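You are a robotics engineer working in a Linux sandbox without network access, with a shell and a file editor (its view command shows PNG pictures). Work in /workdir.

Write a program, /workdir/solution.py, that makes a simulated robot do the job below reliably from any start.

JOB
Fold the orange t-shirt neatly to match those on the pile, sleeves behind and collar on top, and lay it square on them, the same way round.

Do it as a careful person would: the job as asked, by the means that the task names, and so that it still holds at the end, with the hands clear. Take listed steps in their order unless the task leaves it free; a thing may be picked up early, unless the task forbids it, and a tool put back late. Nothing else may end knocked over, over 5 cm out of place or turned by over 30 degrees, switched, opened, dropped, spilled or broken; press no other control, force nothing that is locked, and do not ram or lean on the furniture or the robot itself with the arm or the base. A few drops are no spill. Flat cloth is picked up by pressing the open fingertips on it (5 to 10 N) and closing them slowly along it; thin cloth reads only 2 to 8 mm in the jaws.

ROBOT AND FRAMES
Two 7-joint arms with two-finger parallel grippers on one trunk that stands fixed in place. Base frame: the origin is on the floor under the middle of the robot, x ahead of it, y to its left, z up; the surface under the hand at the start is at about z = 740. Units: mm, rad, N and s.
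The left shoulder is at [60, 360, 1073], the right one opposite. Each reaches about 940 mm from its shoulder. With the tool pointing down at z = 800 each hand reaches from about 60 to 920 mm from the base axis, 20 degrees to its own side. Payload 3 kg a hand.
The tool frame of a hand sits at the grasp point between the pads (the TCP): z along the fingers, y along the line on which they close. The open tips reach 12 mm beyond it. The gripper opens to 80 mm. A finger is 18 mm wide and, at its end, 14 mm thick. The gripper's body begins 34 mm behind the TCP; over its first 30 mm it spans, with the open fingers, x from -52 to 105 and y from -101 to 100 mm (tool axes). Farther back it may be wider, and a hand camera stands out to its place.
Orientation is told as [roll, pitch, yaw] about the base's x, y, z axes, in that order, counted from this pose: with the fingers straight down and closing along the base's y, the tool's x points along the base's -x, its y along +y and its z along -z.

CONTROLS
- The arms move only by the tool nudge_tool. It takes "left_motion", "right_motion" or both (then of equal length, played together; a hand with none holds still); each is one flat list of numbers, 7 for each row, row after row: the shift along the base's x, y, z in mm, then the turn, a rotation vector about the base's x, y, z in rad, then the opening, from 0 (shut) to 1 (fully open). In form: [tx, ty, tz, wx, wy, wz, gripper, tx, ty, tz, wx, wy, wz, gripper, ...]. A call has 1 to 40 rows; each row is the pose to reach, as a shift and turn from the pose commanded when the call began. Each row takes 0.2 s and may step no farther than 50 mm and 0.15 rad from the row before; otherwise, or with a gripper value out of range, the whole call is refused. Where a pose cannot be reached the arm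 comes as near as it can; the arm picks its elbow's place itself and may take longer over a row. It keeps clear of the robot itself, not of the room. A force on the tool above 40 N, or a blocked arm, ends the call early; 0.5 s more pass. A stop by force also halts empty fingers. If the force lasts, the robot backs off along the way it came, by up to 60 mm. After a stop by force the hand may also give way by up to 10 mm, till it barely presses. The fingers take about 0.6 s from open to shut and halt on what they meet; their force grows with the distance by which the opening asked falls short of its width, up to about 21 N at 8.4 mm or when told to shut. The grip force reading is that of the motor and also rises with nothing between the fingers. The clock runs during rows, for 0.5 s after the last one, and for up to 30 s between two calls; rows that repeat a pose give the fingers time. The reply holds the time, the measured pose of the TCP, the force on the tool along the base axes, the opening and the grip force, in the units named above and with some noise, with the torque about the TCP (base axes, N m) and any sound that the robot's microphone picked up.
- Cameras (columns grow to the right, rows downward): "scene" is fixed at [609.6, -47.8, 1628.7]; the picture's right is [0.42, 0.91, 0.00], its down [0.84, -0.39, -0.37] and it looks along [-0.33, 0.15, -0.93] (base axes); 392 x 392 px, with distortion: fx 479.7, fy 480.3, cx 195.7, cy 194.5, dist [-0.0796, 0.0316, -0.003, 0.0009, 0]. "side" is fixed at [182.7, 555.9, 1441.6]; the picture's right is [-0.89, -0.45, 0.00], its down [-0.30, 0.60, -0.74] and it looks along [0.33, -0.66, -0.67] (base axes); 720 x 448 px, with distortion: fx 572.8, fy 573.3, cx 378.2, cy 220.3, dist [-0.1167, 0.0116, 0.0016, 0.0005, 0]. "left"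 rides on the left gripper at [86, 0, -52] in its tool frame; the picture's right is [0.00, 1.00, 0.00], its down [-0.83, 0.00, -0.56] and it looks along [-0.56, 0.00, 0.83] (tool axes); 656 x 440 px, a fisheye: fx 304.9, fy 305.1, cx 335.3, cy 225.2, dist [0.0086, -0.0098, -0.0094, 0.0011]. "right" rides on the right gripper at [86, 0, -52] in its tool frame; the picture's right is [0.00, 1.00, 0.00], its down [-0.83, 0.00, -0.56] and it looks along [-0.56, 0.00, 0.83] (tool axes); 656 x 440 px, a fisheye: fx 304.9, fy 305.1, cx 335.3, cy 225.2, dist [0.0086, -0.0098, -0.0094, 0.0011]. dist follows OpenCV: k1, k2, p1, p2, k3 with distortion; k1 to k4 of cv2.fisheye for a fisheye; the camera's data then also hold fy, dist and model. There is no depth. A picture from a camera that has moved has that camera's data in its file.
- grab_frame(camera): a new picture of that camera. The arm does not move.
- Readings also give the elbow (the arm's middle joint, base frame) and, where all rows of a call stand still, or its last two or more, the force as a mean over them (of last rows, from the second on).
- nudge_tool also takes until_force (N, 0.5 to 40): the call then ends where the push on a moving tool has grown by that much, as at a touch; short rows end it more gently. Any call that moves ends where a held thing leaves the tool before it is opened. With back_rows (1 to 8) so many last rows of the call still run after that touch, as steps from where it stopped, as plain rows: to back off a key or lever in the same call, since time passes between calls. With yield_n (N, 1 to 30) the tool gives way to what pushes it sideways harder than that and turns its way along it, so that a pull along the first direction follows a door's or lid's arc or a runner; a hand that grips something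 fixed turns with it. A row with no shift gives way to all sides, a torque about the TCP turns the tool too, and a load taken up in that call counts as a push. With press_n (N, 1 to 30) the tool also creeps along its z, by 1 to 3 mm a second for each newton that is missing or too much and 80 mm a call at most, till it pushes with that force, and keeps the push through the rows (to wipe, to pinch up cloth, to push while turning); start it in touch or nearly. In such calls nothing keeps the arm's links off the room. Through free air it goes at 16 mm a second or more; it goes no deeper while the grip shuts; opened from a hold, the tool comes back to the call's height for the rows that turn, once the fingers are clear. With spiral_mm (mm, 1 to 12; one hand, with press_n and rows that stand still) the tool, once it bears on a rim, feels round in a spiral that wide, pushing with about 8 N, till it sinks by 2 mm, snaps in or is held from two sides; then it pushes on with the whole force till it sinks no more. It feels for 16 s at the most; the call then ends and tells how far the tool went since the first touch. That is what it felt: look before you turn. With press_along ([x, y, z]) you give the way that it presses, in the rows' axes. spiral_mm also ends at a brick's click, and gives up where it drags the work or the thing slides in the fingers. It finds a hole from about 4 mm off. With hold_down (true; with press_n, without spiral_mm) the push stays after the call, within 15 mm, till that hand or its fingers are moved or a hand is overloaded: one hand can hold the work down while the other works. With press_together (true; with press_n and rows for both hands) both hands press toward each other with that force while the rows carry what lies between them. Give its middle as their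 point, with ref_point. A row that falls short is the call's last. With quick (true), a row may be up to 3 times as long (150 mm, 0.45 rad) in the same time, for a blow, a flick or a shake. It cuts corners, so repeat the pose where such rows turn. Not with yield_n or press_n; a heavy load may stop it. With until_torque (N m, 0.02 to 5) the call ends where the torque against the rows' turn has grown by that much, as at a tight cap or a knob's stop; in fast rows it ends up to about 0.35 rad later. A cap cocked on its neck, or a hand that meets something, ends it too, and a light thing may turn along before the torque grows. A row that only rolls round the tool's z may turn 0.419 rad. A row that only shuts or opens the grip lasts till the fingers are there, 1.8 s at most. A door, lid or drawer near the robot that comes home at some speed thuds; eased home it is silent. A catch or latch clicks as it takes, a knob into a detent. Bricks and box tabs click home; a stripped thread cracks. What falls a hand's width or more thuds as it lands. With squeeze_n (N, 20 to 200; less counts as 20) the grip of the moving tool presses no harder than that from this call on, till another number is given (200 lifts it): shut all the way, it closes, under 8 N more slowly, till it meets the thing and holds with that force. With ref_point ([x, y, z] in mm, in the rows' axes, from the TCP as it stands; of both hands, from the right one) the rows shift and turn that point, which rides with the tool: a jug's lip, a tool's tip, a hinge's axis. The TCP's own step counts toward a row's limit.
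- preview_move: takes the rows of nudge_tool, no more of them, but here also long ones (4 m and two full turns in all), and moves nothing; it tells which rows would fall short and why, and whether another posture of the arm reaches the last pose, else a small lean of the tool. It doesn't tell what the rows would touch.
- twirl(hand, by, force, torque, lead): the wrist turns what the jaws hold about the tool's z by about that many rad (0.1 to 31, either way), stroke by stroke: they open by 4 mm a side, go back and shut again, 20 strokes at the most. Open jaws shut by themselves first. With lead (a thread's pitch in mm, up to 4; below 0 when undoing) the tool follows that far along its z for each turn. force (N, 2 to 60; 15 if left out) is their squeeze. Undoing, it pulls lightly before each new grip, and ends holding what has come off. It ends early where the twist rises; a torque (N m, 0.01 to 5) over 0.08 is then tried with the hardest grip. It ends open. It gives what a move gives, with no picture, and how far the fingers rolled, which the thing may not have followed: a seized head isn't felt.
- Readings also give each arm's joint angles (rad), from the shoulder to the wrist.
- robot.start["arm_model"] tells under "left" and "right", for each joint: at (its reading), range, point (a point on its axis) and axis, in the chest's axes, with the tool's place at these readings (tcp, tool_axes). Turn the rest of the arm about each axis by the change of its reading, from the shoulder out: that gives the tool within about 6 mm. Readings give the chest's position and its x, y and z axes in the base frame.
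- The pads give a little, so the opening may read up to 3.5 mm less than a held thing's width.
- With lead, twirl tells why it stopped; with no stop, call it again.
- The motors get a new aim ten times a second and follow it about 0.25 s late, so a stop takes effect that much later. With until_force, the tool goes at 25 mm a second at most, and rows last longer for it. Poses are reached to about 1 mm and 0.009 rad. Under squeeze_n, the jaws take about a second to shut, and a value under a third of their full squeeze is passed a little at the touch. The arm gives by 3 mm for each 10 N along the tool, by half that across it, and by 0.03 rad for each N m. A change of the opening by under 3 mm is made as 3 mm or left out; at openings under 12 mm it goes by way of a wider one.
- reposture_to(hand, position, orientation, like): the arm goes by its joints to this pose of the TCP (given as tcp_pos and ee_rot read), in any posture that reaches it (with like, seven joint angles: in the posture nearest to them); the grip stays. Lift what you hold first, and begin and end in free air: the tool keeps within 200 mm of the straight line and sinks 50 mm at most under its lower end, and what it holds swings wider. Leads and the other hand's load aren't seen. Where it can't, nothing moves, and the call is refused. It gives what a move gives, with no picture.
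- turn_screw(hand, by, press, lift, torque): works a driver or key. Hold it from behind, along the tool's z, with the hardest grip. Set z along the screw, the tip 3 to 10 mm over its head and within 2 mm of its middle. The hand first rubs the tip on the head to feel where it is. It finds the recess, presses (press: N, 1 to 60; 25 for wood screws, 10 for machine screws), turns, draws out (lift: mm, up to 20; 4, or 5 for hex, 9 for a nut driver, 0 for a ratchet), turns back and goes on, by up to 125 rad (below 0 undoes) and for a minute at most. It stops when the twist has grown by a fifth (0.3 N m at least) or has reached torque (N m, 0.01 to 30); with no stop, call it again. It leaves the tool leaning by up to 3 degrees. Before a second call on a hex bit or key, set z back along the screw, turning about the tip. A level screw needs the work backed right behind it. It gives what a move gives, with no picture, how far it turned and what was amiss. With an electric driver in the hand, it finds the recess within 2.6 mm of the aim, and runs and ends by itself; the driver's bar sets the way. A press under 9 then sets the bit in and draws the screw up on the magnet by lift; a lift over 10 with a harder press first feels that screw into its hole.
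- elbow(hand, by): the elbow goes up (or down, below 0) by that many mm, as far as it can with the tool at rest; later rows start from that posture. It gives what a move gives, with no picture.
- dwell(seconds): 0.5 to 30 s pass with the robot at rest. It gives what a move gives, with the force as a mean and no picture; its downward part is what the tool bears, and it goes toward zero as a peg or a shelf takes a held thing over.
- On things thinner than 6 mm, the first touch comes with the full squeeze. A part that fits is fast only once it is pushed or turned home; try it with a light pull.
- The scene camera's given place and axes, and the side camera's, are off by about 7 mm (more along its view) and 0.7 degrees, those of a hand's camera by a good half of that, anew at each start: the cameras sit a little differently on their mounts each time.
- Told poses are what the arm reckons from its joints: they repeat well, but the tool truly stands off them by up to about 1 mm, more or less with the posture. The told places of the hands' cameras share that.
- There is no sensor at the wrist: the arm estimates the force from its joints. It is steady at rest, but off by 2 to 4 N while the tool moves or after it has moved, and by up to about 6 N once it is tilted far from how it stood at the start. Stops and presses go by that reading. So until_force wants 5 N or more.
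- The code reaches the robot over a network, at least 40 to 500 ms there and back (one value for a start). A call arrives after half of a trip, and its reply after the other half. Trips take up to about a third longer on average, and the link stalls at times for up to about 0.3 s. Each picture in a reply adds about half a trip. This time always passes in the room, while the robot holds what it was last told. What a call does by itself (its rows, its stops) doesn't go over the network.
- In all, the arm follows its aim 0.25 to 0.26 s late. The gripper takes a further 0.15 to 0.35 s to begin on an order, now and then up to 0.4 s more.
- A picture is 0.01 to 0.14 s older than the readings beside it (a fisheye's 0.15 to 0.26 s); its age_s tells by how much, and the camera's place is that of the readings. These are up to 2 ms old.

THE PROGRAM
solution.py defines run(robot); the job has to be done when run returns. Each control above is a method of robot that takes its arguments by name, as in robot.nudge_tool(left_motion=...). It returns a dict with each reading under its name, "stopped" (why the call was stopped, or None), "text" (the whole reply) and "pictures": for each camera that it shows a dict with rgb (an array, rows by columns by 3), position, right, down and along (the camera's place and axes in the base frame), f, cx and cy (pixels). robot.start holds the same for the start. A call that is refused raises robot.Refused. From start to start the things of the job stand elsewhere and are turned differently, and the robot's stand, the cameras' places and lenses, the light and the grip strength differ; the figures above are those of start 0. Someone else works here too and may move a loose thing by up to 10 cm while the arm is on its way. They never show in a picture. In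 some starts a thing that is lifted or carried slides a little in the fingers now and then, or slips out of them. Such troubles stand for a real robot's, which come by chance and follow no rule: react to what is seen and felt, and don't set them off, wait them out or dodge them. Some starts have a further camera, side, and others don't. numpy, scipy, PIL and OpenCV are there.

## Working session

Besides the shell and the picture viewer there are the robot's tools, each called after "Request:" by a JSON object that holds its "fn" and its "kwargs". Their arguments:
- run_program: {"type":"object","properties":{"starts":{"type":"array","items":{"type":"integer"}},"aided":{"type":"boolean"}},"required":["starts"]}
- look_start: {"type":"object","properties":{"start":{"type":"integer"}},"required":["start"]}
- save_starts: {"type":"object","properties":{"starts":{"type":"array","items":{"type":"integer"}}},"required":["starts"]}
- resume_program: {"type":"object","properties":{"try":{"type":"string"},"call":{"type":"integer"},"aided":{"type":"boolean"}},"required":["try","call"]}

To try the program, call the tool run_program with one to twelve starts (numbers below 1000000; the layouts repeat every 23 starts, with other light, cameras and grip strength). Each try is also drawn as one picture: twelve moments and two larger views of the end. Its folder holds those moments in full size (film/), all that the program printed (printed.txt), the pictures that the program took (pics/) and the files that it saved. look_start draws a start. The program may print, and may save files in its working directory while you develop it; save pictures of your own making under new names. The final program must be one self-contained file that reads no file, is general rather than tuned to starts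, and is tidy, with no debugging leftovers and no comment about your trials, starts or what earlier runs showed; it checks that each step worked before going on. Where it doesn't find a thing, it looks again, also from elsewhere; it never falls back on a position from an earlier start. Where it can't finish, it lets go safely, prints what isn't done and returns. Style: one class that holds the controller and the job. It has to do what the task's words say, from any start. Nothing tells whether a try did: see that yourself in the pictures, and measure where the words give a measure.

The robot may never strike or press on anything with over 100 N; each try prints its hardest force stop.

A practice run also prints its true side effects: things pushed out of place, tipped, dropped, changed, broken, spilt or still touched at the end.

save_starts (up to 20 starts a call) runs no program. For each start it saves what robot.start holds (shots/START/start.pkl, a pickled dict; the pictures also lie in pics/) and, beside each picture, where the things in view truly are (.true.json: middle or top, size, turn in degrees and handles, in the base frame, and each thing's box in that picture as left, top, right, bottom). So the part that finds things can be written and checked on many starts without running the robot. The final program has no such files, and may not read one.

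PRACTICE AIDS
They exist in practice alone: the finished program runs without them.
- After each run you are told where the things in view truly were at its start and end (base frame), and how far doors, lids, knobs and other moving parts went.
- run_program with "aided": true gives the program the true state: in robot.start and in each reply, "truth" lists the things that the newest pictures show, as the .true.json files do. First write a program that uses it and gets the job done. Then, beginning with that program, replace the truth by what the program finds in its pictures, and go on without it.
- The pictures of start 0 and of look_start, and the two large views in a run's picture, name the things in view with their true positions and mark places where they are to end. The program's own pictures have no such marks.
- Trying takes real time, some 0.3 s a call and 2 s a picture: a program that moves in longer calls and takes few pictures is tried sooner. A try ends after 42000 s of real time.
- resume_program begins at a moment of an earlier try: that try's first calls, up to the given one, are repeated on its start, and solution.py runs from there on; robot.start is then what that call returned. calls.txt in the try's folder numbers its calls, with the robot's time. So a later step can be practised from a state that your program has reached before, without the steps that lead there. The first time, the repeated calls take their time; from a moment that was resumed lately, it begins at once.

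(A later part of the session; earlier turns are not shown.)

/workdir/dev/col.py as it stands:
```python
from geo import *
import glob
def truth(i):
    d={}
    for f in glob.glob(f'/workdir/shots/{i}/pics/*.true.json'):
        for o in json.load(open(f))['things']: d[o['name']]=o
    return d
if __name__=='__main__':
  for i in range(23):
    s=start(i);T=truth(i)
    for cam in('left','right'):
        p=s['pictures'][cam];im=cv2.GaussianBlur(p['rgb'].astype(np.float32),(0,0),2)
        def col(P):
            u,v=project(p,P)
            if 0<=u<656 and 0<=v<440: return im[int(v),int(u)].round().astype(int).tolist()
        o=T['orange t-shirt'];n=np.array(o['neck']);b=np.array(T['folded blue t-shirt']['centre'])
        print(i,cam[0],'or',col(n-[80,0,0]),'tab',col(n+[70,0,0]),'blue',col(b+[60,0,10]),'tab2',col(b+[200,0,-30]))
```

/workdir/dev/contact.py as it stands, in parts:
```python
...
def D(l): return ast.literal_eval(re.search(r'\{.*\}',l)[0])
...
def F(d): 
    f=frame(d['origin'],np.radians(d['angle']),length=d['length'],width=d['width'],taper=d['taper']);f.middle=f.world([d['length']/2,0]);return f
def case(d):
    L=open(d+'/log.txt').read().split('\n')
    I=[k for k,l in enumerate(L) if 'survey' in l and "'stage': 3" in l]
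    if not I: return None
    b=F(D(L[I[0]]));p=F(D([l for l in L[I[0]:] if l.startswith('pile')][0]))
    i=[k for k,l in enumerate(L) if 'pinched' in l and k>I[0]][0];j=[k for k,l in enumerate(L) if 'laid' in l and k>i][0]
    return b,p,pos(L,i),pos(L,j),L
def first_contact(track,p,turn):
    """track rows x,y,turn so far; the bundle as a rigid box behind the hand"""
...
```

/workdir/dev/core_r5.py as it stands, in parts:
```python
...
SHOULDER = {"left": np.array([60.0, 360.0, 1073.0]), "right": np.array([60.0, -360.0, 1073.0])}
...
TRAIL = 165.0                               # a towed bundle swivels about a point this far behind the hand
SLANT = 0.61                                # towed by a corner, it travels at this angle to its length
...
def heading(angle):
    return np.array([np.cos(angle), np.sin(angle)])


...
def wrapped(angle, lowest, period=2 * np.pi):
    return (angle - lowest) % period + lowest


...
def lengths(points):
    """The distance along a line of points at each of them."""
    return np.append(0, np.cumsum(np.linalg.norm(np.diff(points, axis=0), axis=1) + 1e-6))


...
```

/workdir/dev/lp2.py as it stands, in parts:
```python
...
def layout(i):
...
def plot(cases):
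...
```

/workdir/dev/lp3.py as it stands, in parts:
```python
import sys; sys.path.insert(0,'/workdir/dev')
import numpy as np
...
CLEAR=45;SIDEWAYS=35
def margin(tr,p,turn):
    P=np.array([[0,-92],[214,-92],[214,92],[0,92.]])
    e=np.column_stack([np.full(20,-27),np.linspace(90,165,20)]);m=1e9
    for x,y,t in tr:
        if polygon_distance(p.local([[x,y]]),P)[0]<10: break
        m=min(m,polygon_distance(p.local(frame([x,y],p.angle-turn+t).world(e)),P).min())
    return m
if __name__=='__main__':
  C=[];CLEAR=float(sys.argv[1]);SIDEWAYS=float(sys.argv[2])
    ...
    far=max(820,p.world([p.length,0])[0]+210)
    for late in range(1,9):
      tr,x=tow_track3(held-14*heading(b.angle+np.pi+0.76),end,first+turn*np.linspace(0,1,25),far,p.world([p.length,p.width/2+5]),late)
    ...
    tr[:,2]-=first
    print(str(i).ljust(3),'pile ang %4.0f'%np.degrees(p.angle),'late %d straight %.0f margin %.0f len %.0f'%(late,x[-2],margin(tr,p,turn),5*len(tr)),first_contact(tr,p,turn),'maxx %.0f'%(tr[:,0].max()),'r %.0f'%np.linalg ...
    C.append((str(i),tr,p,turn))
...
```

View /tmp/a.png

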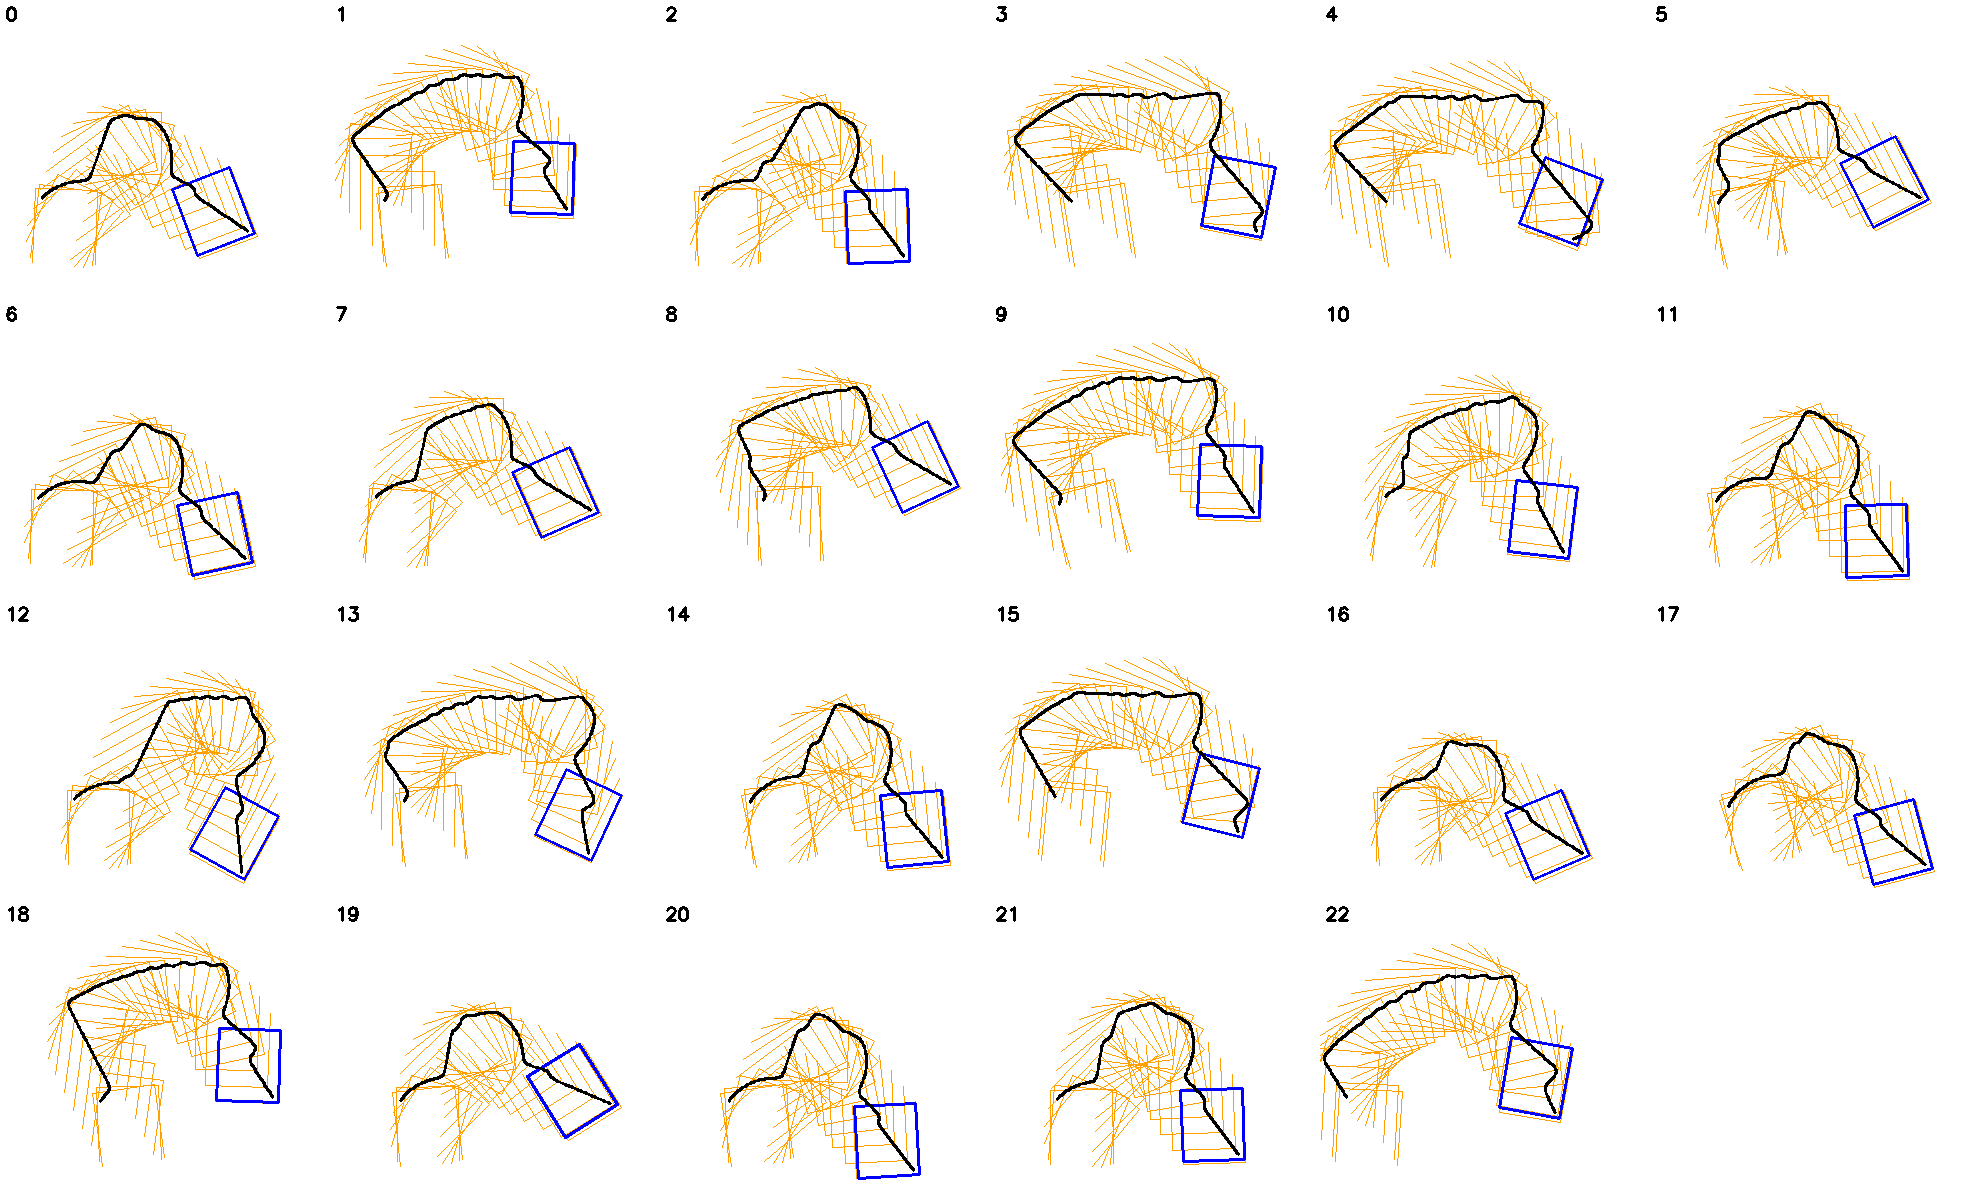

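```bash
cd /workdir; cat > dev/lp4.py <<'E'
import sys; sys.path.insert(0,'/workdir/dev')
import numpy as np
from core_r5 import *
from lp2 import layout, plot
from lp3 import margin
from contact import first_contact
def tow_track4(start, end, angles, farthest, corner, late):
    ways, count = heading(angles), len(angles)
    pivot = start - TRAIL * ways[:, 0]
    limits, bounds = [], []
    def limit(direction, travel, most, reach=0):
        limits.append(np.append(direction @ travel, reach)); bounds.append(most)
    for k in range(count):
        travel = ways * (np.arange(count) <= k)
        place = pivot + TRAIL * ways[:, k]
        for bearing in heading(np.radians(np.arange(-20, 51, 10))).T:
            limit(bearing,travel,bearing @ (SHOULDER["right"][:2] - place),-1)
        limit([1,0],travel,farthest-place[0]);limit([0,-1],travel,640+place[1])
        if late+LATE < angles[k]-angles[-1] < 1.7:
            ahead = heading(angles[-1]+late)
            limit(ahead,travel,ahead @ (corner-pivot)-CLEAR)
    cost = np.concatenate([np.full(count - 1, 0.1), [-1, 0.4]])
    plan = linprog(cost, limits, bounds, np.column_stack([ways, [0, 0]]), end - TRAIL * ways[:, -1] - pivot,
                   [(4, None)] * (count - 1) + [(0, 290), (760, 870)])
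    if not plan.success:
        return None,None
    pivots = np.repeat(pivot + np.cumsum(np.vstack([[0, 0], (ways * plan.x[:-1]).T]), axis=0), 2, axis=0)[1:-1]
    knots = np.column_stack([pivots + TRAIL * np.repeat(ways.T, 2, axis=0), np.repeat(angles, 2)])
    run = lengths(knots[:, :2])
    steps = np.arange(-40, run[-1] + 45, 5)
    return np.column_stack([gaussian_filter1d(np.interp(steps, run, column), 3, mode="nearest") for column in knots.T]),plan
if __name__=='__main__':
  C=[];CLEAR=float(sys.argv[1]);LATE=float(sys.argv[2])
  for i in range(23):
    b,p,held,end,neck=layout(i);turn=wrapped(p.angle-b.angle,-1.5*np.pi);first=b.angle+np.pi+SLANT
    far=max(820,p.world([p.length,0])[0]+210)
    for late in (0,.1,.2,.3,.4,.5):
      tr,x=tow_track4(held-14*heading(b.angle+np.pi+0.76),end,first+turn*np.linspace(0,1,25),far,p.world([p.length,p.width/2+5]),late)
      if tr is not None: break
    if tr is None: print(i,'none');continue
    tr[:,2]-=first
    print(str(i).ljust(3),'pile ang %4.0f'%np.degrees(p.angle),'late %.1f straight %.0f margin %.0f len %.0f'%(late,x.x[-2],margin(tr,p,turn),5*len(tr)),first_contact(tr,p,turn),'maxx %.0f'%(tr[:,0].max()),'r %.0f'%np.linalg.norm(tr[:,:2]-[60,-360],axis=1).max())
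    C.append((str(i),tr,p,turn))
  plot(C)
E
python3 dev/lp4.py 200 0.3 | sed -n '2p;4p;5p;10p;14p;16p;19p;23p'; echo;  python3 dev/lp4.py 205 0.2
```

```text
1   pile ang   -2 late 0.0 straight 94 margin 50 len 1610 hand [240.  87.] lag  16  contact on bundle [-27.   8.] at pile [212.  88.] maxx 878 r 870
3   pile ang  -11 late 0.0 straight 17 margin 59 len 1730 hand [232. 112.] lag  17  contact on bundle [-27. -17.] at pile [211.  87.] maxx 822 r 866
4   pile ang  -21 late 0.2 straight 1 margin 66 len 1685 hand [208. 120.] lag  26  contact on bundle [-27. -22.] at pile [194.  88.] maxx 816 r 817
9   pile ang   -2 late 0.0 straight 238 margin 26 len 1765 hand [254.  42.] lag  16  contact on bundle [-27.  59.] at pile [212.  91.] maxx 870 r 870
13  pile ang  -25 late 0.1 straight 138 margin 32 len 1750 hand [246.  74.] lag  18  contact on bundle [-27.  23.] at pile [213.  88.] maxx 816 r 789
15  pile ang  -14 late 0.2 straight 57 margin 55 len 1625 hand [235. 107.] lag  24  contact on bundle [-27.  -7.] at pile [213.  90.] maxx 823 r 867
18  pile ang   -2 late 0.0 straight 147 margin 33 len 1715 hand [243.  69.] lag  16  contact on bundle [-27.  23.] at pile [211.  84.] maxx 915 r 868
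22  pile ang  -10 late 0.2 straight 76 margin 52 len 1625 hand [237.  98.] lag  24  contact on bundle [-27.   3.] at pile [211.  91.] maxx 876 r 867

0   pile ang   21 late 0.0 straight 290 margin 52 len 1200 hand [238.  80.] lag   0  contact on bundle [-27.  -2.] at pile [211.  78.] maxx 771 r 755
1   pile ang   -2 late 0.1 straight 74 margin 54 len 1610 hand [240.  96.] lag  16  contact on bundle [-27.   3.] at pile [213.  92.] maxx 878 r 870
2   pile ang    2 late 0.0 straight 290 margin 48 len 1345 hand [240.  81.] lag   0  contact on bundle [-27.  -2.] at pile [213.  79.] maxx 798 r 754
3   pile ang  -11 late 0.1 straight 17 margin 60 len 1730 hand [232. 112.] lag  17  contact on bundle [-27. -17.] at pile [211.  88.] maxx 822 r 867
4   pile ang  -21 late 0.3 straight 5 margin 64 len 1685 hand [212. 122.] lag  26  contact on bundle [-27. -22.] at pile [197.  90.] maxx 816 r 816
5   pile ang   27 late 0.0 straight 290 margin 50 len 1315 hand [239.  80.] lag   0  contact on bundle [-27.  -2.] at pile [212.  78.] maxx 808 r 768
6   pile ang   12 late 0.0 straight 290 margin 50 len 1230 hand [240.  81.] lag   0  contact on bundle [-27.  -2.] at pile [213.  79.] maxx 760 r 731
7   pile ang   24 late 0.0 straight 290 margin 53 len 1265 hand [237.  79.] lag   0  contact on bundle [-27.  -2.] at pile [210.  78.] maxx 789 r 756
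8   pile ang   25 late 0.0 straight 290 margin 52 len 1375 hand [240.  81.] lag   0  contact on bundle [-27.  -2.] at pile [213.  79.] maxx 854 r 800
9   pile ang   -2 late 0.0 straight 59 margin 51 len 1755 hand [241.  92.] lag   8  contact on bundle [-27.   3.] at pile [213.  91.] maxx 870 r 870
10  pile ang   -7 late 0.0 straight 290 margin 48 len 1465 hand [241.  81.] lag   0  contact on bundle [-27.   3.] at pile [214.  84.] maxx 813 r 761
11  pile ang    1 late 0.0 straight 290 margin 47 len 1295 hand [238.  80.] lag   0  contact on bundle [-27.  -2.] at pile [211.  78.] maxx 788 r 738
12  pile ang  -29 late 0.0 straight 290 margin 45 len 1570 hand [240.  81.] lag   0  contact on bundle [-27.  -2.] at pile [213.  79.] maxx 812 r 753
13  pile ang  -25 late 0.2 straight 95 margin 47 len 1770 hand [241.  89.] lag  18  contact on bundle [-27.   8.] at pile [212.  89.] maxx 816 r 796
14  pile ang    5 late 0.0 straight 290 margin 47 len 1300 hand [239.  80.] lag   0  contact on bundle [-27.  -2.] at pile [212.  78.] maxx 811 r 754
15  pile ang  -14 late 0.3 straight 46 margin 58 len 1625 hand [232. 112.] lag  24  contact on bundle [-27. -12.] at pile [213.  90.] maxx 823 r 867
16  pile ang   23 late 0.0 straight 290 margin 51 len 1115 hand [240.  81.] lag   0  contact on bundle [-27.  -2.] at pile [213.  79.] maxx 712 r 691
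17  pile ang   15 late 0.0 straight 290 margin 48 len 1190 hand [239.  80.] lag   0  contact on bundle [-27.  -2.] at pile [212.  78.] maxx 737 r 696
18  pile ang   -2 late 0.1 straight 116 margin 47 len 1710 hand [244.  82.] lag  16  contact on bundle [-27.  13.] at pile [214.  88.] maxx 915 r 868
19  pile ang   32 late 0.0 straight 290 margin 52 len 1170 hand [241.  81.] lag   0  contact on bundle [-27.   8.] at pile [214.  89.] maxx 787 r 755
20  pile ang    3 late 0.0 straight 290 margin 47 len 1275 hand [240.  81.] lag   0  contact on bundle [-27.  -2.] at pile [213.  79.] maxx 789 r 745
21  pile ang    2 late 0.0 straight 290 margin 48 len 1320 hand [239.  80.] lag   0  contact on bundle [-27.  -2.] at pile [212.  78.] maxx 800 r 755
22  pile ang  -10 late 0.3 straight 61 margin 57 len 1620 hand [233. 103.] lag  24  contact on bundle [-27.  -7.] at pile [211.  86.] maxx 876 r 867
```

View /tmp/a.png

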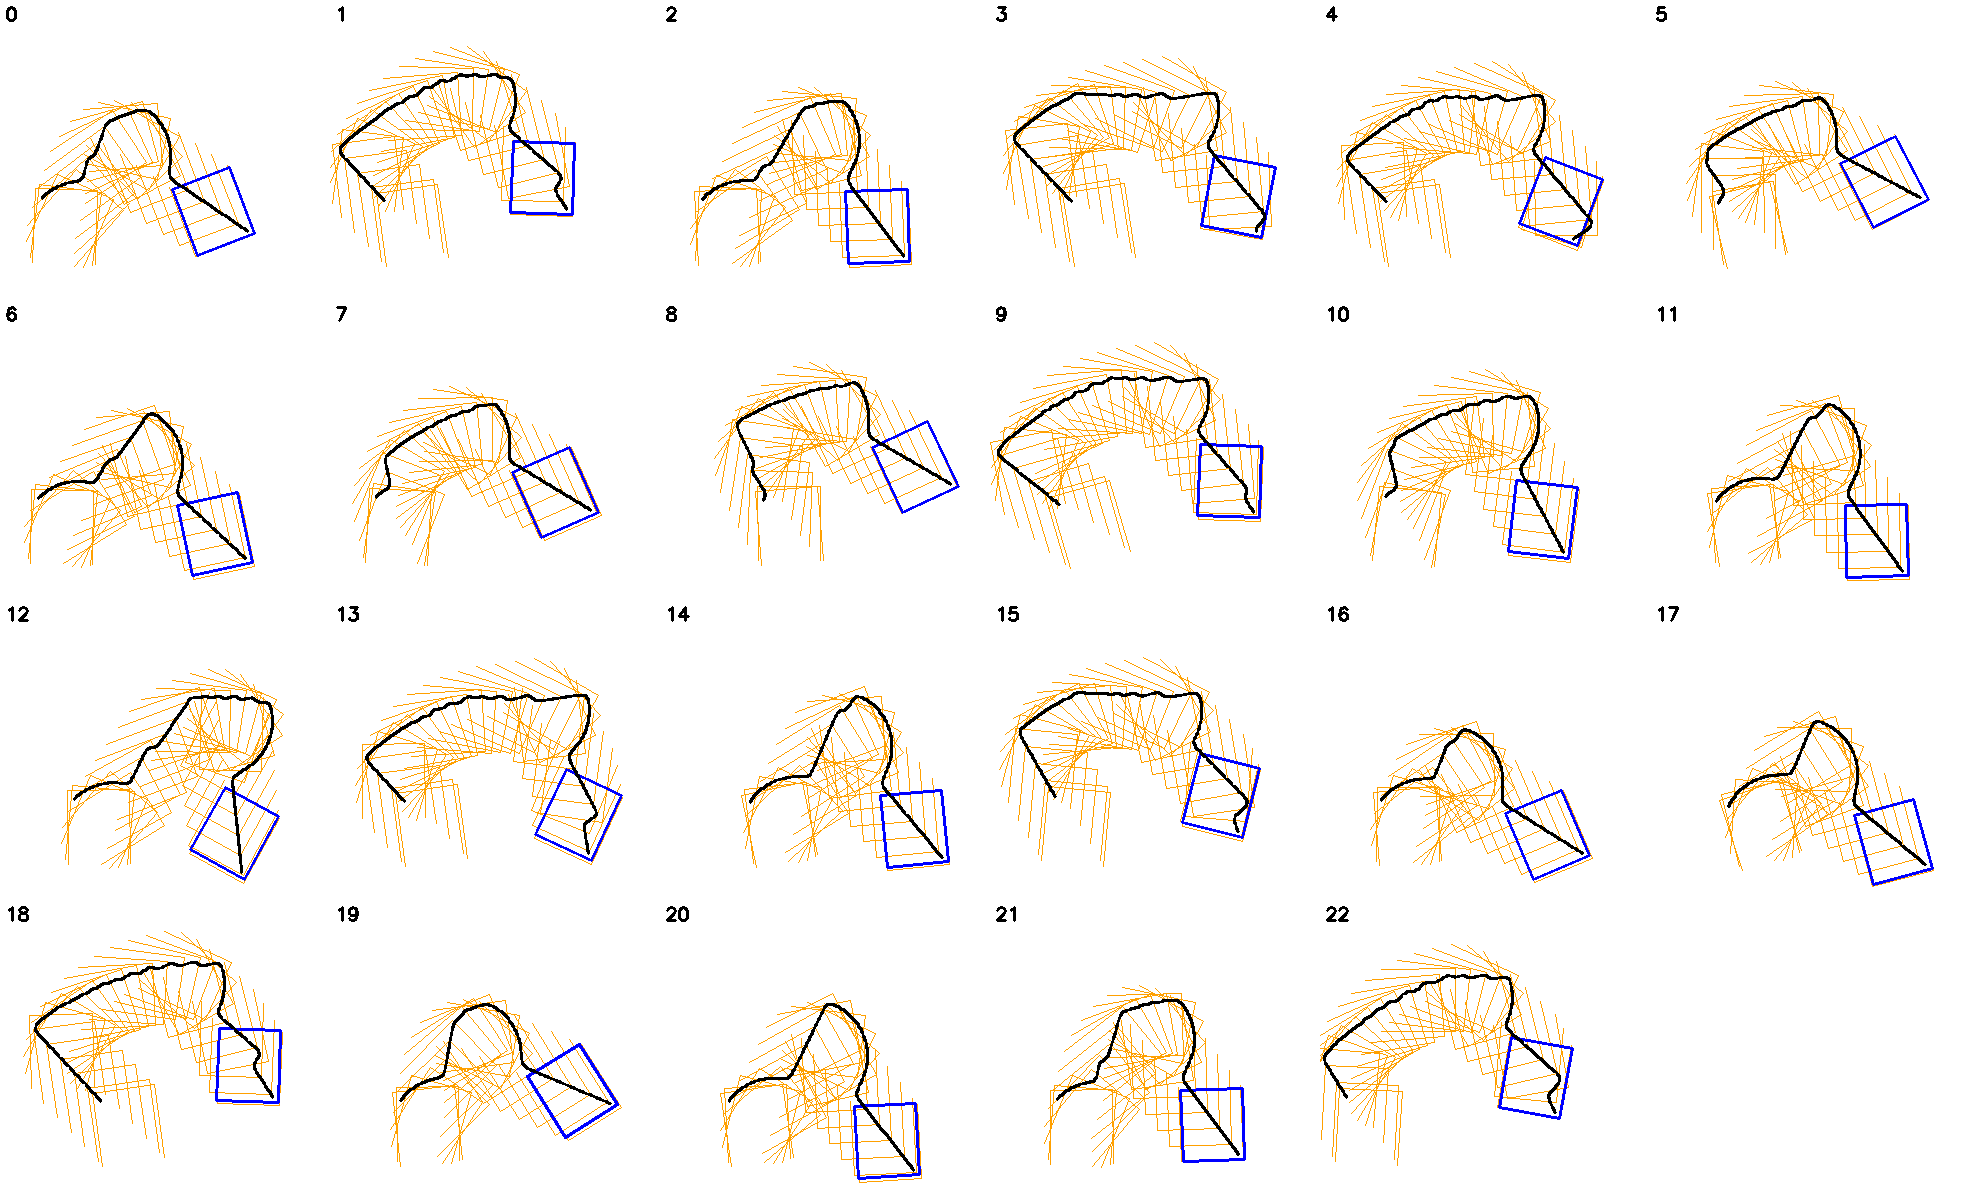

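```bash
cd /workdir; cat > dev/lp5.py <<'E'
import lp4,sys
from lp4 import *
for CL,LT in ((190,.3),(195,.3),(195,.45),(200,.45)):
  lp4.CLEAR=CL;lp4.LATE=LT;print(CL,LT);C=[]
  for i in (1,3,4,9,13,15,18,22):
    b,p,held,end,neck=layout(i);turn=wrapped(p.angle-b.angle,-1.5*np.pi);first=b.angle+np.pi+SLANT
    far=max(820,p.world([p.length,0])[0]+210)
    R=[(*tow_track4(held-14*heading(b.angle+np.pi+0.76),end,first+turn*np.linspace(0,1,25),far,p.world([p.length,p.width/2+5]),late),late) for late in (0,.1,.2,.3,.4,.5)]
    tr,x,late=min((r for r in R if r[0] is not None),key=lambda r:r[1].fun)
    tr[:,2]-=first
    print(str(i).ljust(3),'late %.1f straight %.0f margin %.0f len %.0f'%(late,x.x[-2],margin(tr,p,turn),5*len(tr)),first_contact(tr,p,turn),'r %.0f'%np.linalg.norm(tr[:,:2]-[60,-360],axis=1).max())
E
python3 dev/lp5.py
```

```text
190 0.3
1   late 0.4 straight 244 margin 1 len 1635 hand [274.  25.] lag  25  contact on bundle [-27.  84.] at pile [214.  90.] r 870
3   late 0.5 straight 193 margin -35 len 1640 hand [293.  40.] lag  42  contact on bundle [-27.  89.] at pile [214.  89.] r 791
4   late 0.5 straight 163 margin -56 len 1660 hand [279.  58.] lag  44  contact on bundle [-27.  69.] at pile [212.  89.] r 792
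9   late 0.0 straight 276 margin 27 len 1720 hand [240.  76.] lag   2  contact on bundle [-27.  -2.] at pile [213.  73.] r 862
13  late 0.2 straight 257 margin 17 len 1725 hand [248.  52.] lag  10  contact on bundle [-27.  44.] at pile [213.  90.] r 774
15  late 0.4 straight 181 margin -44 len 1620 hand [282.  43.] lag  39  contact on bundle [-27.  84.] at pile [208.  91.] r 840
18  late 0.4 straight 251 margin 7 len 1700 hand [255.  40.] lag  16  contact on bundle [-27.  59.] at pile [213.  90.] r 870
22  late 0.4 straight 198 margin -32 len 1635 hand [290.  35.] lag  39  contact on bundle [-27.  94.] at pile [210.  92.] r 866
195 0.3
1   late 0.4 straight 237 margin -4 len 1630 hand [303.  16.] lag  37  contact on bundle [-27. 114.] at pile [213.  91.] r 870
3   late 0.5 straight 187 margin -39 len 1640 hand [289.  40.] lag  42  contact on bundle [-27.  89.] at pile [209.  89.] r 791
4   late 0.5 straight 157 margin -61 len 1665 hand [276.  63.] lag  44  contact on bundle [-27.  64.] at pile [212.  90.] r 797
9   late 0.0 straight 271 margin 32 len 1770 hand [242.  71.] lag   4  contact on bundle [-27.  18.] at pile [213.  88.] r 870
13  late 0.5 straight 241 margin -2 len 1755 hand [314.  14.] lag  40  contact on bundle [-27. 125.] at pile [213.  92.] r 788
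15  late 0.4 straight 172 margin -49 len 1615 hand [277.  48.] lag  39  contact on bundle [-27.  74.] at pile [209.  88.] r 840
18  late 0.4 straight 248 margin 4 len 1725 hand [259.  36.] lag  18  contact on bundle [-27.  64.] at pile [214.  88.] r 869
22  late 0.4 straight 192 margin -35 len 1650 hand [288.  42.] lag  39  contact on bundle [-27.  84.] at pile [214.  90.] r 867
195 0.45
1   late 0.4 straight 251 margin 7 len 1635 hand [256.  40.] lag  16  contact on bundle [-27.  59.] at pile [214.  90.] r 870
3   late 0.5 straight 200 margin -30 len 1590 hand [314.  38.] lag  50  contact on bundle [-27. 114.] at pile [209.  91.] r 775
4   late 0.5 straight 186 margin -41 len 1670 hand [308.  50.] lag  52  contact on bundle [-27.  99.] at pile [213.  89.] r 793
9   late 0.0 straight 278 margin 28 len 1725 hand [238.  76.] lag   1  contact on bundle [-27.  -2.] at pile [212.  74.] r 867
13  late 0.2 straight 259 margin 14 len 1730 hand [245.  56.] lag   9  contact on bundle [-27.  39.] at pile [213.  90.] r 776
15  late 0.4 straight 190 margin -36 len 1600 hand [302.  43.] lag  47  contact on bundle [-27.  99.] at pile [211.  91.] r 822
18  late 0.4 straight 257 margin 14 len 1705 hand [248.  52.] lag  10  contact on bundle [-27.  44.] at pile [213.  91.] r 869
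22  late 0.4 straight 214 margin -20 len 1645 hand [317.  30.] lag  47  contact on bundle [-27. 120.] at pile [211.  92.] r 867
200 0.45
1   late 0.4 straight 247 margin 3 len 1630 hand [266.  31.] lag  21  contact on bundle [-27.  74.] at pile [214.  91.] r 870
3   late 0.5 straight 196 margin -33 len 1585 hand [312.  42.] lag  50  contact on bundle [-27. 109.] at pile [210.  92.] r 775
4   late 0.5 straight 182 margin -44 len 1675 hand [305.  51.] lag  52  contact on bundle [-27.  99.] at pile [210.  90.] r 798
9   late 0.5 straight 245 margin 2 len 1605 hand [263.  31.] lag  20  contact on bundle [-27.  74.] at pile [212.  91.] r 829
13  late 0.5 straight 251 margin 6 len 1765 hand [255.  41.] lag  15  contact on bundle [-27.  59.] at pile [213.  90.] r 788
15  late 0.4 straight 184 margin -41 len 1595 hand [298.  47.] lag  47  contact on bundle [-27.  94.] at pile [211.  92.] r 822
18  late 0.4 straight 256 margin 12 len 1730 hand [250.  49.] lag  12  contact on bundle [-27.  49.] at pile [213.  91.] r 868
22  late 0.4 straight 209 margin -25 len 1650 hand [313.  29.] lag  47  contact on bundle [-27. 120.] at pile [207.  91.] r 867
```

```bash
cd /workdir; sed -i 's/for late in range(1,9)/for late in range(0,9)/' dev/lp3.py; for a in "25 35" "32 35" "25 50"; do echo $a; python3 dev/lp3.py $a | sed -n '1p;2p;4p;5p;10p;13p;14p;16p;19p;23p'; done; echo; python3 dev/lp4.py 190 0.2 | sed -n '1p;2p;4p;5p;10p;13p;14p;16p;19p;23p'; echo;  python3 dev/lp4.py 180 0.2 | sed -n '1p;2p;4p;5p;10p;13p;14p;16p;19p;23p'
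```

```text
25 35
0   pile ang   21 late 0 straight 290 margin 47 len 1190 hand [240.  81.] lag   0  contact on bundle [-27.  -2.] at pile [213.  79.] maxx 771 r 755
1   pile ang   -2 late 0 straight 262 margin 14 len 1600 hand [244.  61.] lag   7  contact on bundle [-27.  34.] at pile [213.  91.] maxx 878 r 862
3   pile ang  -11 late 1 straight 177 margin 8 len 1695 hand [251.  53.] lag  15  contact on bundle [-27.  44.] at pile [213.  88.] maxx 822 r 816
4   pile ang  -21 late 2 straight 11 margin 30 len 1780 hand [239.  95.] lag  25  contact on bundle [-27.   8.] at pile [211.  91.] maxx 816 r 869
9   pile ang   -2 late 0 straight 262 margin 13 len 1590 hand [244.  60.] lag   7  contact on bundle [-27.  34.] at pile [213.  90.] maxx 870 r 827
12  pile ang  -29 late 0 straight 290 margin 40 len 1575 hand [239.  81.] lag   0  contact on bundle [-27.  -2.] at pile [212.  79.] maxx 812 r 754
13  pile ang  -25 late 0 straight 261 margin 11 len 1695 hand [243.  59.] lag   7  contact on bundle [-27.  29.] at pile [213.  84.] maxx 814 r 767
15  pile ang  -14 late 2 straight 138 margin 9 len 1635 hand [253.  59.] lag  21  contact on bundle [-27.  44.] at pile [211.  90.] maxx 825 r 845
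18  pile ang   -2 late 0 straight 265 margin 16 len 1640 hand [241.  65.] lag   5  contact on bundle [-27.  18.] at pile [213.  81.] maxx 917 r 867
22  pile ang  -10 late 2 straight 139 margin 9 len 1590 hand [255.  58.] lag  22  contact on bundle [-27.  44.] at pile [213.  89.] maxx 876 r 848
32 35
0   pile ang   21 late 0 straight 290 margin 47 len 1195 hand [240.  81.] lag   0  contact on bundle [-27.  -2.] at pile [213.  79.] maxx 767 r 755
1   pile ang   -2 late 1 straight 181 margin 16 len 1585 hand [245.  62.] lag  11  contact on bundle [-27.  34.] at pile [212.  90.] maxx 878 r 855
3   pile ang  -11 late 2 straight 136 margin 15 len 1650 hand [249.  67.] lag  20  contact on bundle [-27.  34.] at pile [212.  90.] maxx 820 r 794
4   pile ang  -21 late 3 straight 122 margin 16 len 1690 hand [252.  73.] lag  29  contact on bundle [-27.  34.] at pile [212.  89.] maxx 816 r 803
9   pile ang   -2 late 0 straight 270 margin 21 len 1655 hand [241.  70.] lag   4  contact on bundle [-27.  18.] at pile [213.  86.] maxx 870 r 845
12  pile ang  -29 late 0 straight 290 margin 40 len 1585 hand [237.  79.] lag   0  contact on bundle [-27.  -2.] at pile [210.  78.] maxx 812 r 754
13  pile ang  -25 late 0 straight 269 margin 18 len 1780 hand [241.  69.] lag   4  contact on bundle [-27.  18.] at pile [213.  86.] maxx 816 r 790
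15  pile ang  -14 late 2 straight 1 margin 42 len 1630 hand [234. 105.] lag  19  contact on bundle [-27.  -7.] at pile [211.  90.] maxx 825 r 867
18  pile ang   -2 late 1 straight 181 margin 16 len 1610 hand [245.  62.] lag  11  contact on bundle [-27.  29.] at pile [213.  85.] maxx 915 r 861
22  pile ang  -10 late 2 straight 121 margin 21 len 1650 hand [248.  72.] lag  19  contact on bundle [-27.  29.] at pile [213.  90.] maxx 878 r 867
25 50
0   pile ang   21 late 0 straight 290 margin 47 len 1190 hand [240.  81.] lag   0  contact on bundle [-27.  -2.] at pile [213.  79.] maxx 771 r 755
1   pile ang   -2 late 0 straight 262 margin 14 len 1600 hand [244.  61.] lag   7  contact on bundle [-27.  34.] at pile [213.  91.] maxx 878 r 862
3   pile ang  -11 late 1 straight 182 margin 8 len 1700 hand [252.  51.] lag  16  contact on bundle [-27.  49.] at pile [213.  91.] maxx 822 r 817
4   pile ang  -21 late 2 straight 11 margin 30 len 1780 hand [239.  95.] lag  25  contact on bundle [-27.   8.] at pile [211.  91.] maxx 816 r 869
9   pile ang   -2 late 0 straight 262 margin 13 len 1590 hand [244.  60.] lag   7  contact on bundle [-27.  34.] at pile [213.  90.] maxx 870 r 827
12  pile ang  -29 late 0 straight 290 margin 40 len 1575 hand [239.  81.] lag   0  contact on bundle [-27.  -2.] at pile [212.  79.] maxx 812 r 754
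13  pile ang  -25 late 0 straight 261 margin 11 len 1695 hand [243.  59.] lag   7  contact on bundle [-27.  29.] at pile [213.  84.] maxx 814 r 767
15  pile ang  -14 late 2 straight 152 margin 7 len 1655 hand [256.  55.] lag  22  contact on bundle [-27.  49.] at pile [213.  90.] maxx 825 r 863
18  pile ang   -2 late 0 straight 265 margin 16 len 1640 hand [241.  65.] lag   5  contact on bundle [-27.  18.] at pile [213.  81.] maxx 917 r 867
22  pile ang  -10 late 2 straight 195 margin 4 len 1620 hand [263.  42.] lag  23  contact on bundle [-27.  64.] at pile [214.  91.] maxx 878 r 858

0   pile ang   21 late 0.0 straight 290 margin 47 len 1190 hand [240.  81.] lag   0  contact on bundle [-27.  -2.] at pile [213.  79.] maxx 775 r 754
1   pile ang   -2 late 0.0 straight 19 margin 37 len 1620 hand [239.  92.] lag   9  contact on bundle [-27.  -2.] at pile [213.  86.] maxx 878 r 870
3   pile ang  -11 late 0.1 straight 97 margin 34 len 1710 hand [241.  85.] lag  17  contact on bundle [-27.  13.] at pile [211.  90.] maxx 822 r 840
4   pile ang  -21 late 0.3 straight 55 margin 38 len 1650 hand [235. 106.] lag  29  contact on bundle [-27.  -2.] at pile [212.  92.] maxx 816 r 800
9   pile ang   -2 late 0.0 straight 277 margin 31 len 1775 hand [240.  76.] lag   2  contact on bundle [-27.  -2.] at pile [213.  74.] maxx 871 r 870
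12  pile ang  -29 late 0.0 straight 290 margin 40 len 1555 hand [240.  81.] lag   0  contact on bundle [-27.  -2.] at pile [213.  79.] maxx 812 r 755
13  pile ang  -25 late 0.0 straight 150 margin 31 len 1725 hand [242.  73.] lag   9  contact on bundle [-27.  13.] at pile [213.  82.] maxx 816 r 780
15  pile ang  -14 late 0.3 straight 104 margin 36 len 1630 hand [243.  86.] lag  24  contact on bundle [-27.  18.] at pile [211.  91.] maxx 825 r 859
18  pile ang   -2 late 0.0 straight 108 margin 35 len 1725 hand [242.  81.] lag   9  contact on bundle [-27.  13.] at pile [213.  90.] maxx 917 r 868
22  pile ang  -10 late 0.2 straight 17 margin 41 len 1630 hand [235. 103.] lag  18  contact on bundle [-27.  -7.] at pile [212.  88.] maxx 876 r 867

0   pile ang   21 late 0.0 straight 290 margin 47 len 1190 hand [240.  81.] lag   0  contact on bundle [-27.  -2.] at pile [213.  79.] maxx 775 r 754
1   pile ang   -2 late 0.0 straight 208 margin 22 len 1635 hand [243.  63.] lag   9  contact on bundle [-27.  23.] at pile [212.  82.] maxx 880 r 870
3   pile ang  -11 late 0.1 straight 150 margin 21 len 1700 hand [248.  67.] lag  18  contact on bundle [-27.  34.] at pile [212.  91.] maxx 822 r 825
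4   pile ang  -21 late 0.3 straight 88 margin 23 len 1645 hand [245.  89.] lag  29  contact on bundle [-27.  18.] at pile [212.  92.] maxx 816 r 789
9   pile ang   -2 late 0.0 straight 270 margin 21 len 1660 hand [239.  71.] lag   3  contact on bundle [-27.   3.] at pile [212.  73.] maxx 870 r 845
12  pile ang  -29 late 0.0 straight 290 margin 40 len 1555 hand [240.  81.] lag   0  contact on bundle [-27.  -2.] at pile [213.  79.] maxx 812 r 755
13  pile ang  -25 late 0.0 straight 270 margin 19 len 1645 hand [240.  71.] lag   3  contact on bundle [-27.   3.] at pile [213.  72.] maxx 814 r 767
15  pile ang  -14 late 0.1 straight 38 margin 30 len 1620 hand [239.  93.] lag  20  contact on bundle [-27.   3.] at pile [212.  87.] maxx 825 r 852
18  pile ang   -2 late 0.0 straight 241 margin 22 len 1735 hand [243.  59.] lag   8  contact on bundle [-27.  29.] at pile [212.  83.] maxx 917 r 868
22  pile ang  -10 late 0.1 straight 87 margin 29 len 1640 hand [244.  83.] lag  19  contact on bundle [-27.  18.] at pile [213.  91.] maxx 878 r 867
```

```bash
cd /workdir; for s in 129 135; do echo == $s; awk '/edge \[/{f=1} f' runs/012_start$s/log.txt | grep -v -E "grab_frame|TEXT|^done|^pile" | sed -E 's/ j\[[^]]*\]//g; s/real=[0-9]+ //; s/; the commanded pose is now the measured one//' | cut -c1-200 | head -42; done
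```

```text
== 129
   edge [  1. -87.] offset 599
#56 t=106.1 rows=18  | r [506.3, 47.5, 803.3] r[8, 0, 123] Fz2.1 w49.6 g0
   drift right [ 0.2 13.3]
#58 t=107.2 rows=2  | r [506.8, 61.0, 768.0] r[8, 0, 123] Fz3.0 w49.6 g0
#59 t=111.9 rows=26 stopped in row 19 (right hand): the held thing left the tool | r [494.3, 52.6, 760.0] r[8, 0, 123] Fz4.2 w10.2 g2
#60 t=113.9 rows=5  | r [493.7, 52.6, 758.2] r[8, 0, 123] Fz8.9 w4.0 g38
#61 t=115.5 rows=5  | r [493.1, 52.1, 762.7] r[8, 0, 123] Fz0.9 w4.0 g37
   pinched right
   way 258 [[485.7, 41.2, -0.0], [561.3, -114.9, -1.1], [736.5, -246.3, -1.3], [691.4, -387.8, -2.3], [488.5, -404.4, -3.2], [324.6, -547.6, -3.2]]
#62 t=116.5 rows=2  | r [485.4, 41.2, 798.8] r[0, 0, 123] Fz0.2 w3.9 g37
#63 t=123.8 rows=34  | r [558.5, -371.0, 848.7] r[0, 0, -55] Fz0.5 w3.3 g34
   drift right [ 4.4 -2.2]
#65 t=128.1 rows=13  | r [324.5, -547.9, 804.9] r[0, 0, -62] Fz1.9 w3.3 g34
   laid
#66 t=130.2 rows=4  | r [307.8, -557.1, 804.8] r[0, 0, -62] Fz3.3 w44.2 g0
#67 t=132.9 rows=3  | r [299.0, -561.5, 875.0] r[0, 0, -62] Fz1.1 w44.2 g0
#68 t=135.5 rows=10  | r [405.8, -461.6, 1039.9] r[0, 19, 0] Fz1.5 w80.0 g0
   RESULT off 24 origin [-17.   6.] turn 3.8 size 226 x 181 taper 13 collar -1 jut 3
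   drift right None
#71 t=140.8 rows=REPOSTURE  | r [406.3, -461.4, 1042.2] r[0, 19, 0] Fz0.4 w80.0 g0
   edge [135. -90.] offset 24
#72 t=142.4 rows=5  | r [431.2, -520.4, 848.9] r[8, 0, 10] Fz3.1 w49.9 g0
   drift right [-22.2  -2.8]
#74 t=143.6 rows=2  | r [408.8, -522.9, 813.0] r[8, 0, 10] Fz0.6 w49.9 g0
#75 t=149.7 rows=26  | r [406.1, -499.8, 801.2] r[8, 0, 10] Fz9.2 w7.2 g15
#76 t=151.3 rows=5  | r [405.0, -498.7, 806.9] r[8, 0, 10] Fz2.9 w7.0 g15
   pinched right
   way 60 [[405.0, -493.7, 0.0], [412.6, -499.8, -0.0], [420.8, -506.4, -0.0], [429.0, -513.1, -0.0], [437.3, -519.7, -0.1], [445.5, -526.4, -0.1]]
#77 t=152.3 rows=2  | r [404.0, -492.3, 817.4] r[0, 0, 10] Fz1.5 w7.0 g14
#78 t=153.4 rows=3  | r [444.3, -524.7, 806.0] r[0, 0, 7] Fz3.4 w7.0 g14
   laid
#79 t=155.4 rows=4  | r [446.6, -543.9, 805.4] r[1, 0, 7] Fz2.6 w43.9 g0
#80 t=156.7 rows=3  | r [446.7, -553.6, 876.0] r[0, 0, 7] Fz2.7 w43.9 g0
#81 t=158.5 rows=6  | r [452.4, -481.7, 1040.2] r[1, 19, 1] Fz-0.6 w80.0 g0
   RESULT off 30 origin [  5. -27.] turn 14.1 size 225 x 187 taper 18 collar -10 jut 3
   drift right None
   TROUBLE RuntimeError: no edge of the shirt leads toward its place
#84 t=159.8 rows=2  | r [431.0, -461.9, 1043.2] r[0, 19, 0] Fz0.2 w80.0 g0
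   RESULT off 32 origin [  5. -29.] turn 14.5 size 224 x 189 taper 18 collar -8 jut 3
   drift right None
   TROUBLE RuntimeError: no edge of the shirt leads toward its place
   RESULT off 32 origin [  5. -29.] turn 14.4 size 224 x 189 taper 17 collar -8 jut 3
== 135
   edge [  4. -86.] offset 592
#56 t=95.0 rows=18  | r [512.5, 115.4, 806.7] r[8, 0, 122] Fz0.2 w50.0 g0
   drift right [8.5 2.6]
#58 t=96.2 rows=2  | r [521.5, 117.9, 770.8] r[8, 0, 122] Fz0.6 w50.0 g0
#59 t=100.7 rows=26 stopped in row 19 (right hand): the held thing left the tool | r [507.6, 109.9, 759.4] r[8, 0, 122] Fz3.4 w10.3 g5
#60 t=107.9 rows=5  | r [507.5, 109.9, 758.5] r[8, 0, 122] Fz7.7 w7.8 g22
#61 t=109.5 rows=5  | r [507.3, 109.8, 762.7] r[8, 0, 122] Fz-0.3 w7.6 g21
   pinched right
   way 250 [[499.2, 98.7, -0.0], [571.0, -51.0, -1.0], [727.9, -188.9, -1.4], [647.0, -318.6, -2.4], [448.1, -330.1, -3.2], [285.1, -462.3, -3.2]]
#62 t=110.4 rows=2  | r [499.2, 98.3, 798.0] r[0, 0, 122] Fz-0.5 w7.6 g21
#63 t=117.5 rows=32  | r [527.2, -294.8, 848.2] r[0, 0, -56] Fz-0.4 w6.7 g19
   drift right [ 5.5 -2.3]
#65 t=123.1 rows=13  | r [285.3, -462.2, 804.7] r[-4, 5, -64] Fz2.7 w6.7 g18
   laid
#66 t=124.9 rows=4  | r [268.4, -470.8, 805.1] r[-5, 6, -65] Fz1.7 w44.1 g1
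#67 t=126.1 rows=3  | r [259.3, -475.2, 875.0] r[-6, 8, -65] Fz-1.3 w43.9 g0
#68 t=128.6 rows=10  | r [376.5, -391.0, 1039.2] r[0, 19, 0] Fz-0.1 w79.8 g0
   RESULT off 26 origin [-17.  -4.] turn 5.0 size 230 x 186 taper 7 collar -3 jut 4
   drift right None
#71 t=133.9 rows=REPOSTURE  | r [376.8, -390.4, 1042.1] r[0, 19, 0] Fz0.0 w79.8 g0
   edge [138. -93.] offset 26
#72 t=135.5 rows=5  | r [395.9, -449.3, 849.6] r[8, 0, 9] Fz1.0 w49.8 g0
   drift right [-16.6  -4.6]
#74 t=136.7 rows=2  | r [379.1, -453.6, 812.7] r[8, 0, 9] Fz0.7 w49.8 g0
#75 t=143.1 rows=26  | r [376.6, -430.6, 801.5] r[8, 0, 9] Fz7.4 w7.6 g9
#76 t=144.7 rows=5  | r [375.3, -429.4, 806.9] r[8, 0, 9] Fz-1.0 w7.3 g9
   pinched right
   way 60 [[375.7, -425.1, 0.0], [381.7, -429.6, -0.0], [388.3, -434.5, -0.0], [394.9, -439.5, -0.1], [401.4, -444.4, -0.1], [408.0, -449.3, -0.1]]
#77 t=145.7 rows=2  | r [375.0, -423.9, 814.3] r[0, 0, 9] Fz-0.4 w7.3 g9
#78 t=146.6 rows=2  | r [407.3, -447.8, 806.3] r[0, 0, 4] Fz1.0 w7.3 g9
   laid
#79 t=148.9 rows=4  | r [408.0, -466.3, 805.7] r[1, 0, 4] Fz1.0 w43.7 g1
#80 t=150.1 rows=3  | r [408.4, -476.6, 875.3] r[0, 0, 4] Fz-0.2 w43.7 g0
#81 t=151.8 rows=6  | r [410.4, -397.1, 1039.8] r[0, 20, 0] Fz0.1 w79.6 g0
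   RESULT off 32 origin [ -1. -30.] turn 11.8 size 229 x 190 taper 7 collar -5 jut 3
   drift right None
   edge [81. 96.] offset 32
#84 t=153.9 rows=6  | r [321.4, -317.0, 846.3] r[-6, 12, 16] Fz0.3 w49.6 g0
   drift right [3.8 2.7]
#86 t=155.2 rows=2  | r [325.0, -314.7, 810.4] r[-7, 11, 16] Fz0.9 w49.6 g0
#87 t=161.2 rows=26  | r [329.6, -337.6, 802.0] r[-7, 10, 16] Fz5.6 w7.1 g13
#88 t=162.7 rows=5  | r [329.2, -338.5, 808.8] r[-7, 11, 16] Fz0.5 w6.7 g12
```

```bash
cd /workdir; cat > dev/endcal.py <<'E'
import sys; sys.path.insert(0,'/workdir/dev')
from contact import *
for d in sum([sorted(glob.glob(f'runs/{r}_start*')) for r in sys.argv[1:]],[]):
    c=case(d)
    if not c: continue
    b,p,held,end,L=c
    done=[l for l in L if l.startswith('done')]
    if not done: continue
    f=F(D(done[0]));k=[k for k,l in enumerate(L) if 'edge [' in l][0]
    e=np.array([float(x) for x in re.search(r'\[(.*)\]',L[k])[1].split()])
    dr=[l for l in L[k:] if 'drift' in l][0];dr=np.array([float(x) for x in re.search(r'\[(.*)\]',dr)[1].split()])
    i=[j for j,l in enumerate(L) if 'pinched' in l and j>k][0]
    stop=re.findall(r'row (\d+) ',' '.join(l for l in L[k:i] if 'TEXT' not in l));w=re.search(r'w([\d.]+) g',L[i-1] if '| r' in L[i-1] else L[i-3] if '| r' in L[i-3] else L[i-2])
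    res=[l for l in L if 'RESULT' in l][0]
    print(d[5:].ljust(13),'edge',e,'drift',(dr@np.array([b.u,b.v]).T).round(),'held',b.local(held-dr).round(),'end',f.local(end).round(),'halfw %.0f %.0f'%(b.width/2-b.taper/4,f.width/2-f.taper/4),'stop',stop,'w',w and w[1],res[14:45])
E
python3 dev/endcal.py 011 012
```

```text
Traceback (most recent call last):
  File "/workdir/dev/endcal.py", line 9, in <module>
    f=F(D(done[0]));k=[k for k,l in enumerate(L) if 'edge [' in l][0]
                      ~~~~~~~~~~~~~~~~~~~~~~~~~~~~~~~~~~~~~~~~~~~~^^^
IndexError: list index out of range
```

```bash
cd /workdir; awk '/stage.: 3/{f=1} f' runs/011_start0/log.txt | grep -v -E "grab_frame|TEXT|TRUTH" | sed -E 's/ j\[[^]]*\]//g; s/real=[0-9]+ //' | cut -c1-180 | head -24
```

```text
   survey {'origin': [546.1, 107.4], 'angle': 175.9, 'length': 225.6, 'width': 188.7, 'taper': 3.5, 'skew': -1.7, 'collar': 7.4, 'jut': 2.4, 'stage': 3} [-18.   3.]
pile {'origin': [365.7, -380.9], 'angle': 22.2, 'length': 215.1, 'width': 174.3, 'taper': 14.8, 'skew': 1.0, 'collar': 0.3, 'jut': 1.7}
#57 t=98.6 rows=10  | l [479.9, 528.2, 997.9] r[0, 0, 0] Fz4.2 w79.4 g0
#58 t=102.4 rows=16  | r [534.3, 189.1, 803.0] r[8, 0, 108] Fz0.5 w49.9 g0
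   drift right [5.3 3.7] 1.1 142
#60 t=103.6 rows=2  | r [538.9, 193.4, 767.6] r[8, 0, 108] Fz2.6 w49.9 g0
#61 t=109.6 rows=26  | r [516.8, 186.1, 759.0] r[8, 0, 108] Fz7.6 w7.4 g20
#62 t=111.2 rows=5  | r [515.1, 185.7, 762.1] r[8, 0, 108] Fz1.8 w7.2 g20
   pinched right
#64 t=112.5 rows=3  | r [504.4, 176.2, 802.3] r[0, 0, 108] Fz-1.6 w7.0 g19
#65 t=119.0 rows=29  | r [582.3, -214.4, 849.4] r[0, 0, -40] Fz-1.0 w6.5 g17
   drift right [ 5.8 -1.8] 2.9 201
#67 t=122.6 rows=13  | r [410.7, -450.6, 808.1] r[0, 0, -46] Fz1.4 w6.5 g18
   laid right
#69 t=124.7 rows=4  | r [396.5, -463.7, 808.4] r[0, 0, -46] Fz-0.4 w43.7 g1
#70 t=126.0 rows=3  | r [389.8, -471.2, 877.7] r[0, 0, -46] Fz-1.7 w43.4 g0
#71 t=128.3 rows=8  | r [479.1, -341.2, 1042.4] r[0, 19, 0] Fz1.5 w79.4 g0
done {'origin': [358.6, -389.0], 'angle': 20.3, 'length': 220.1, 'width': 191.1, 'taper': 6.6, 'skew': -0.1, 'collar': 1.3, 'jut': 1.9} [-9.60343306 -4.84775228]
```

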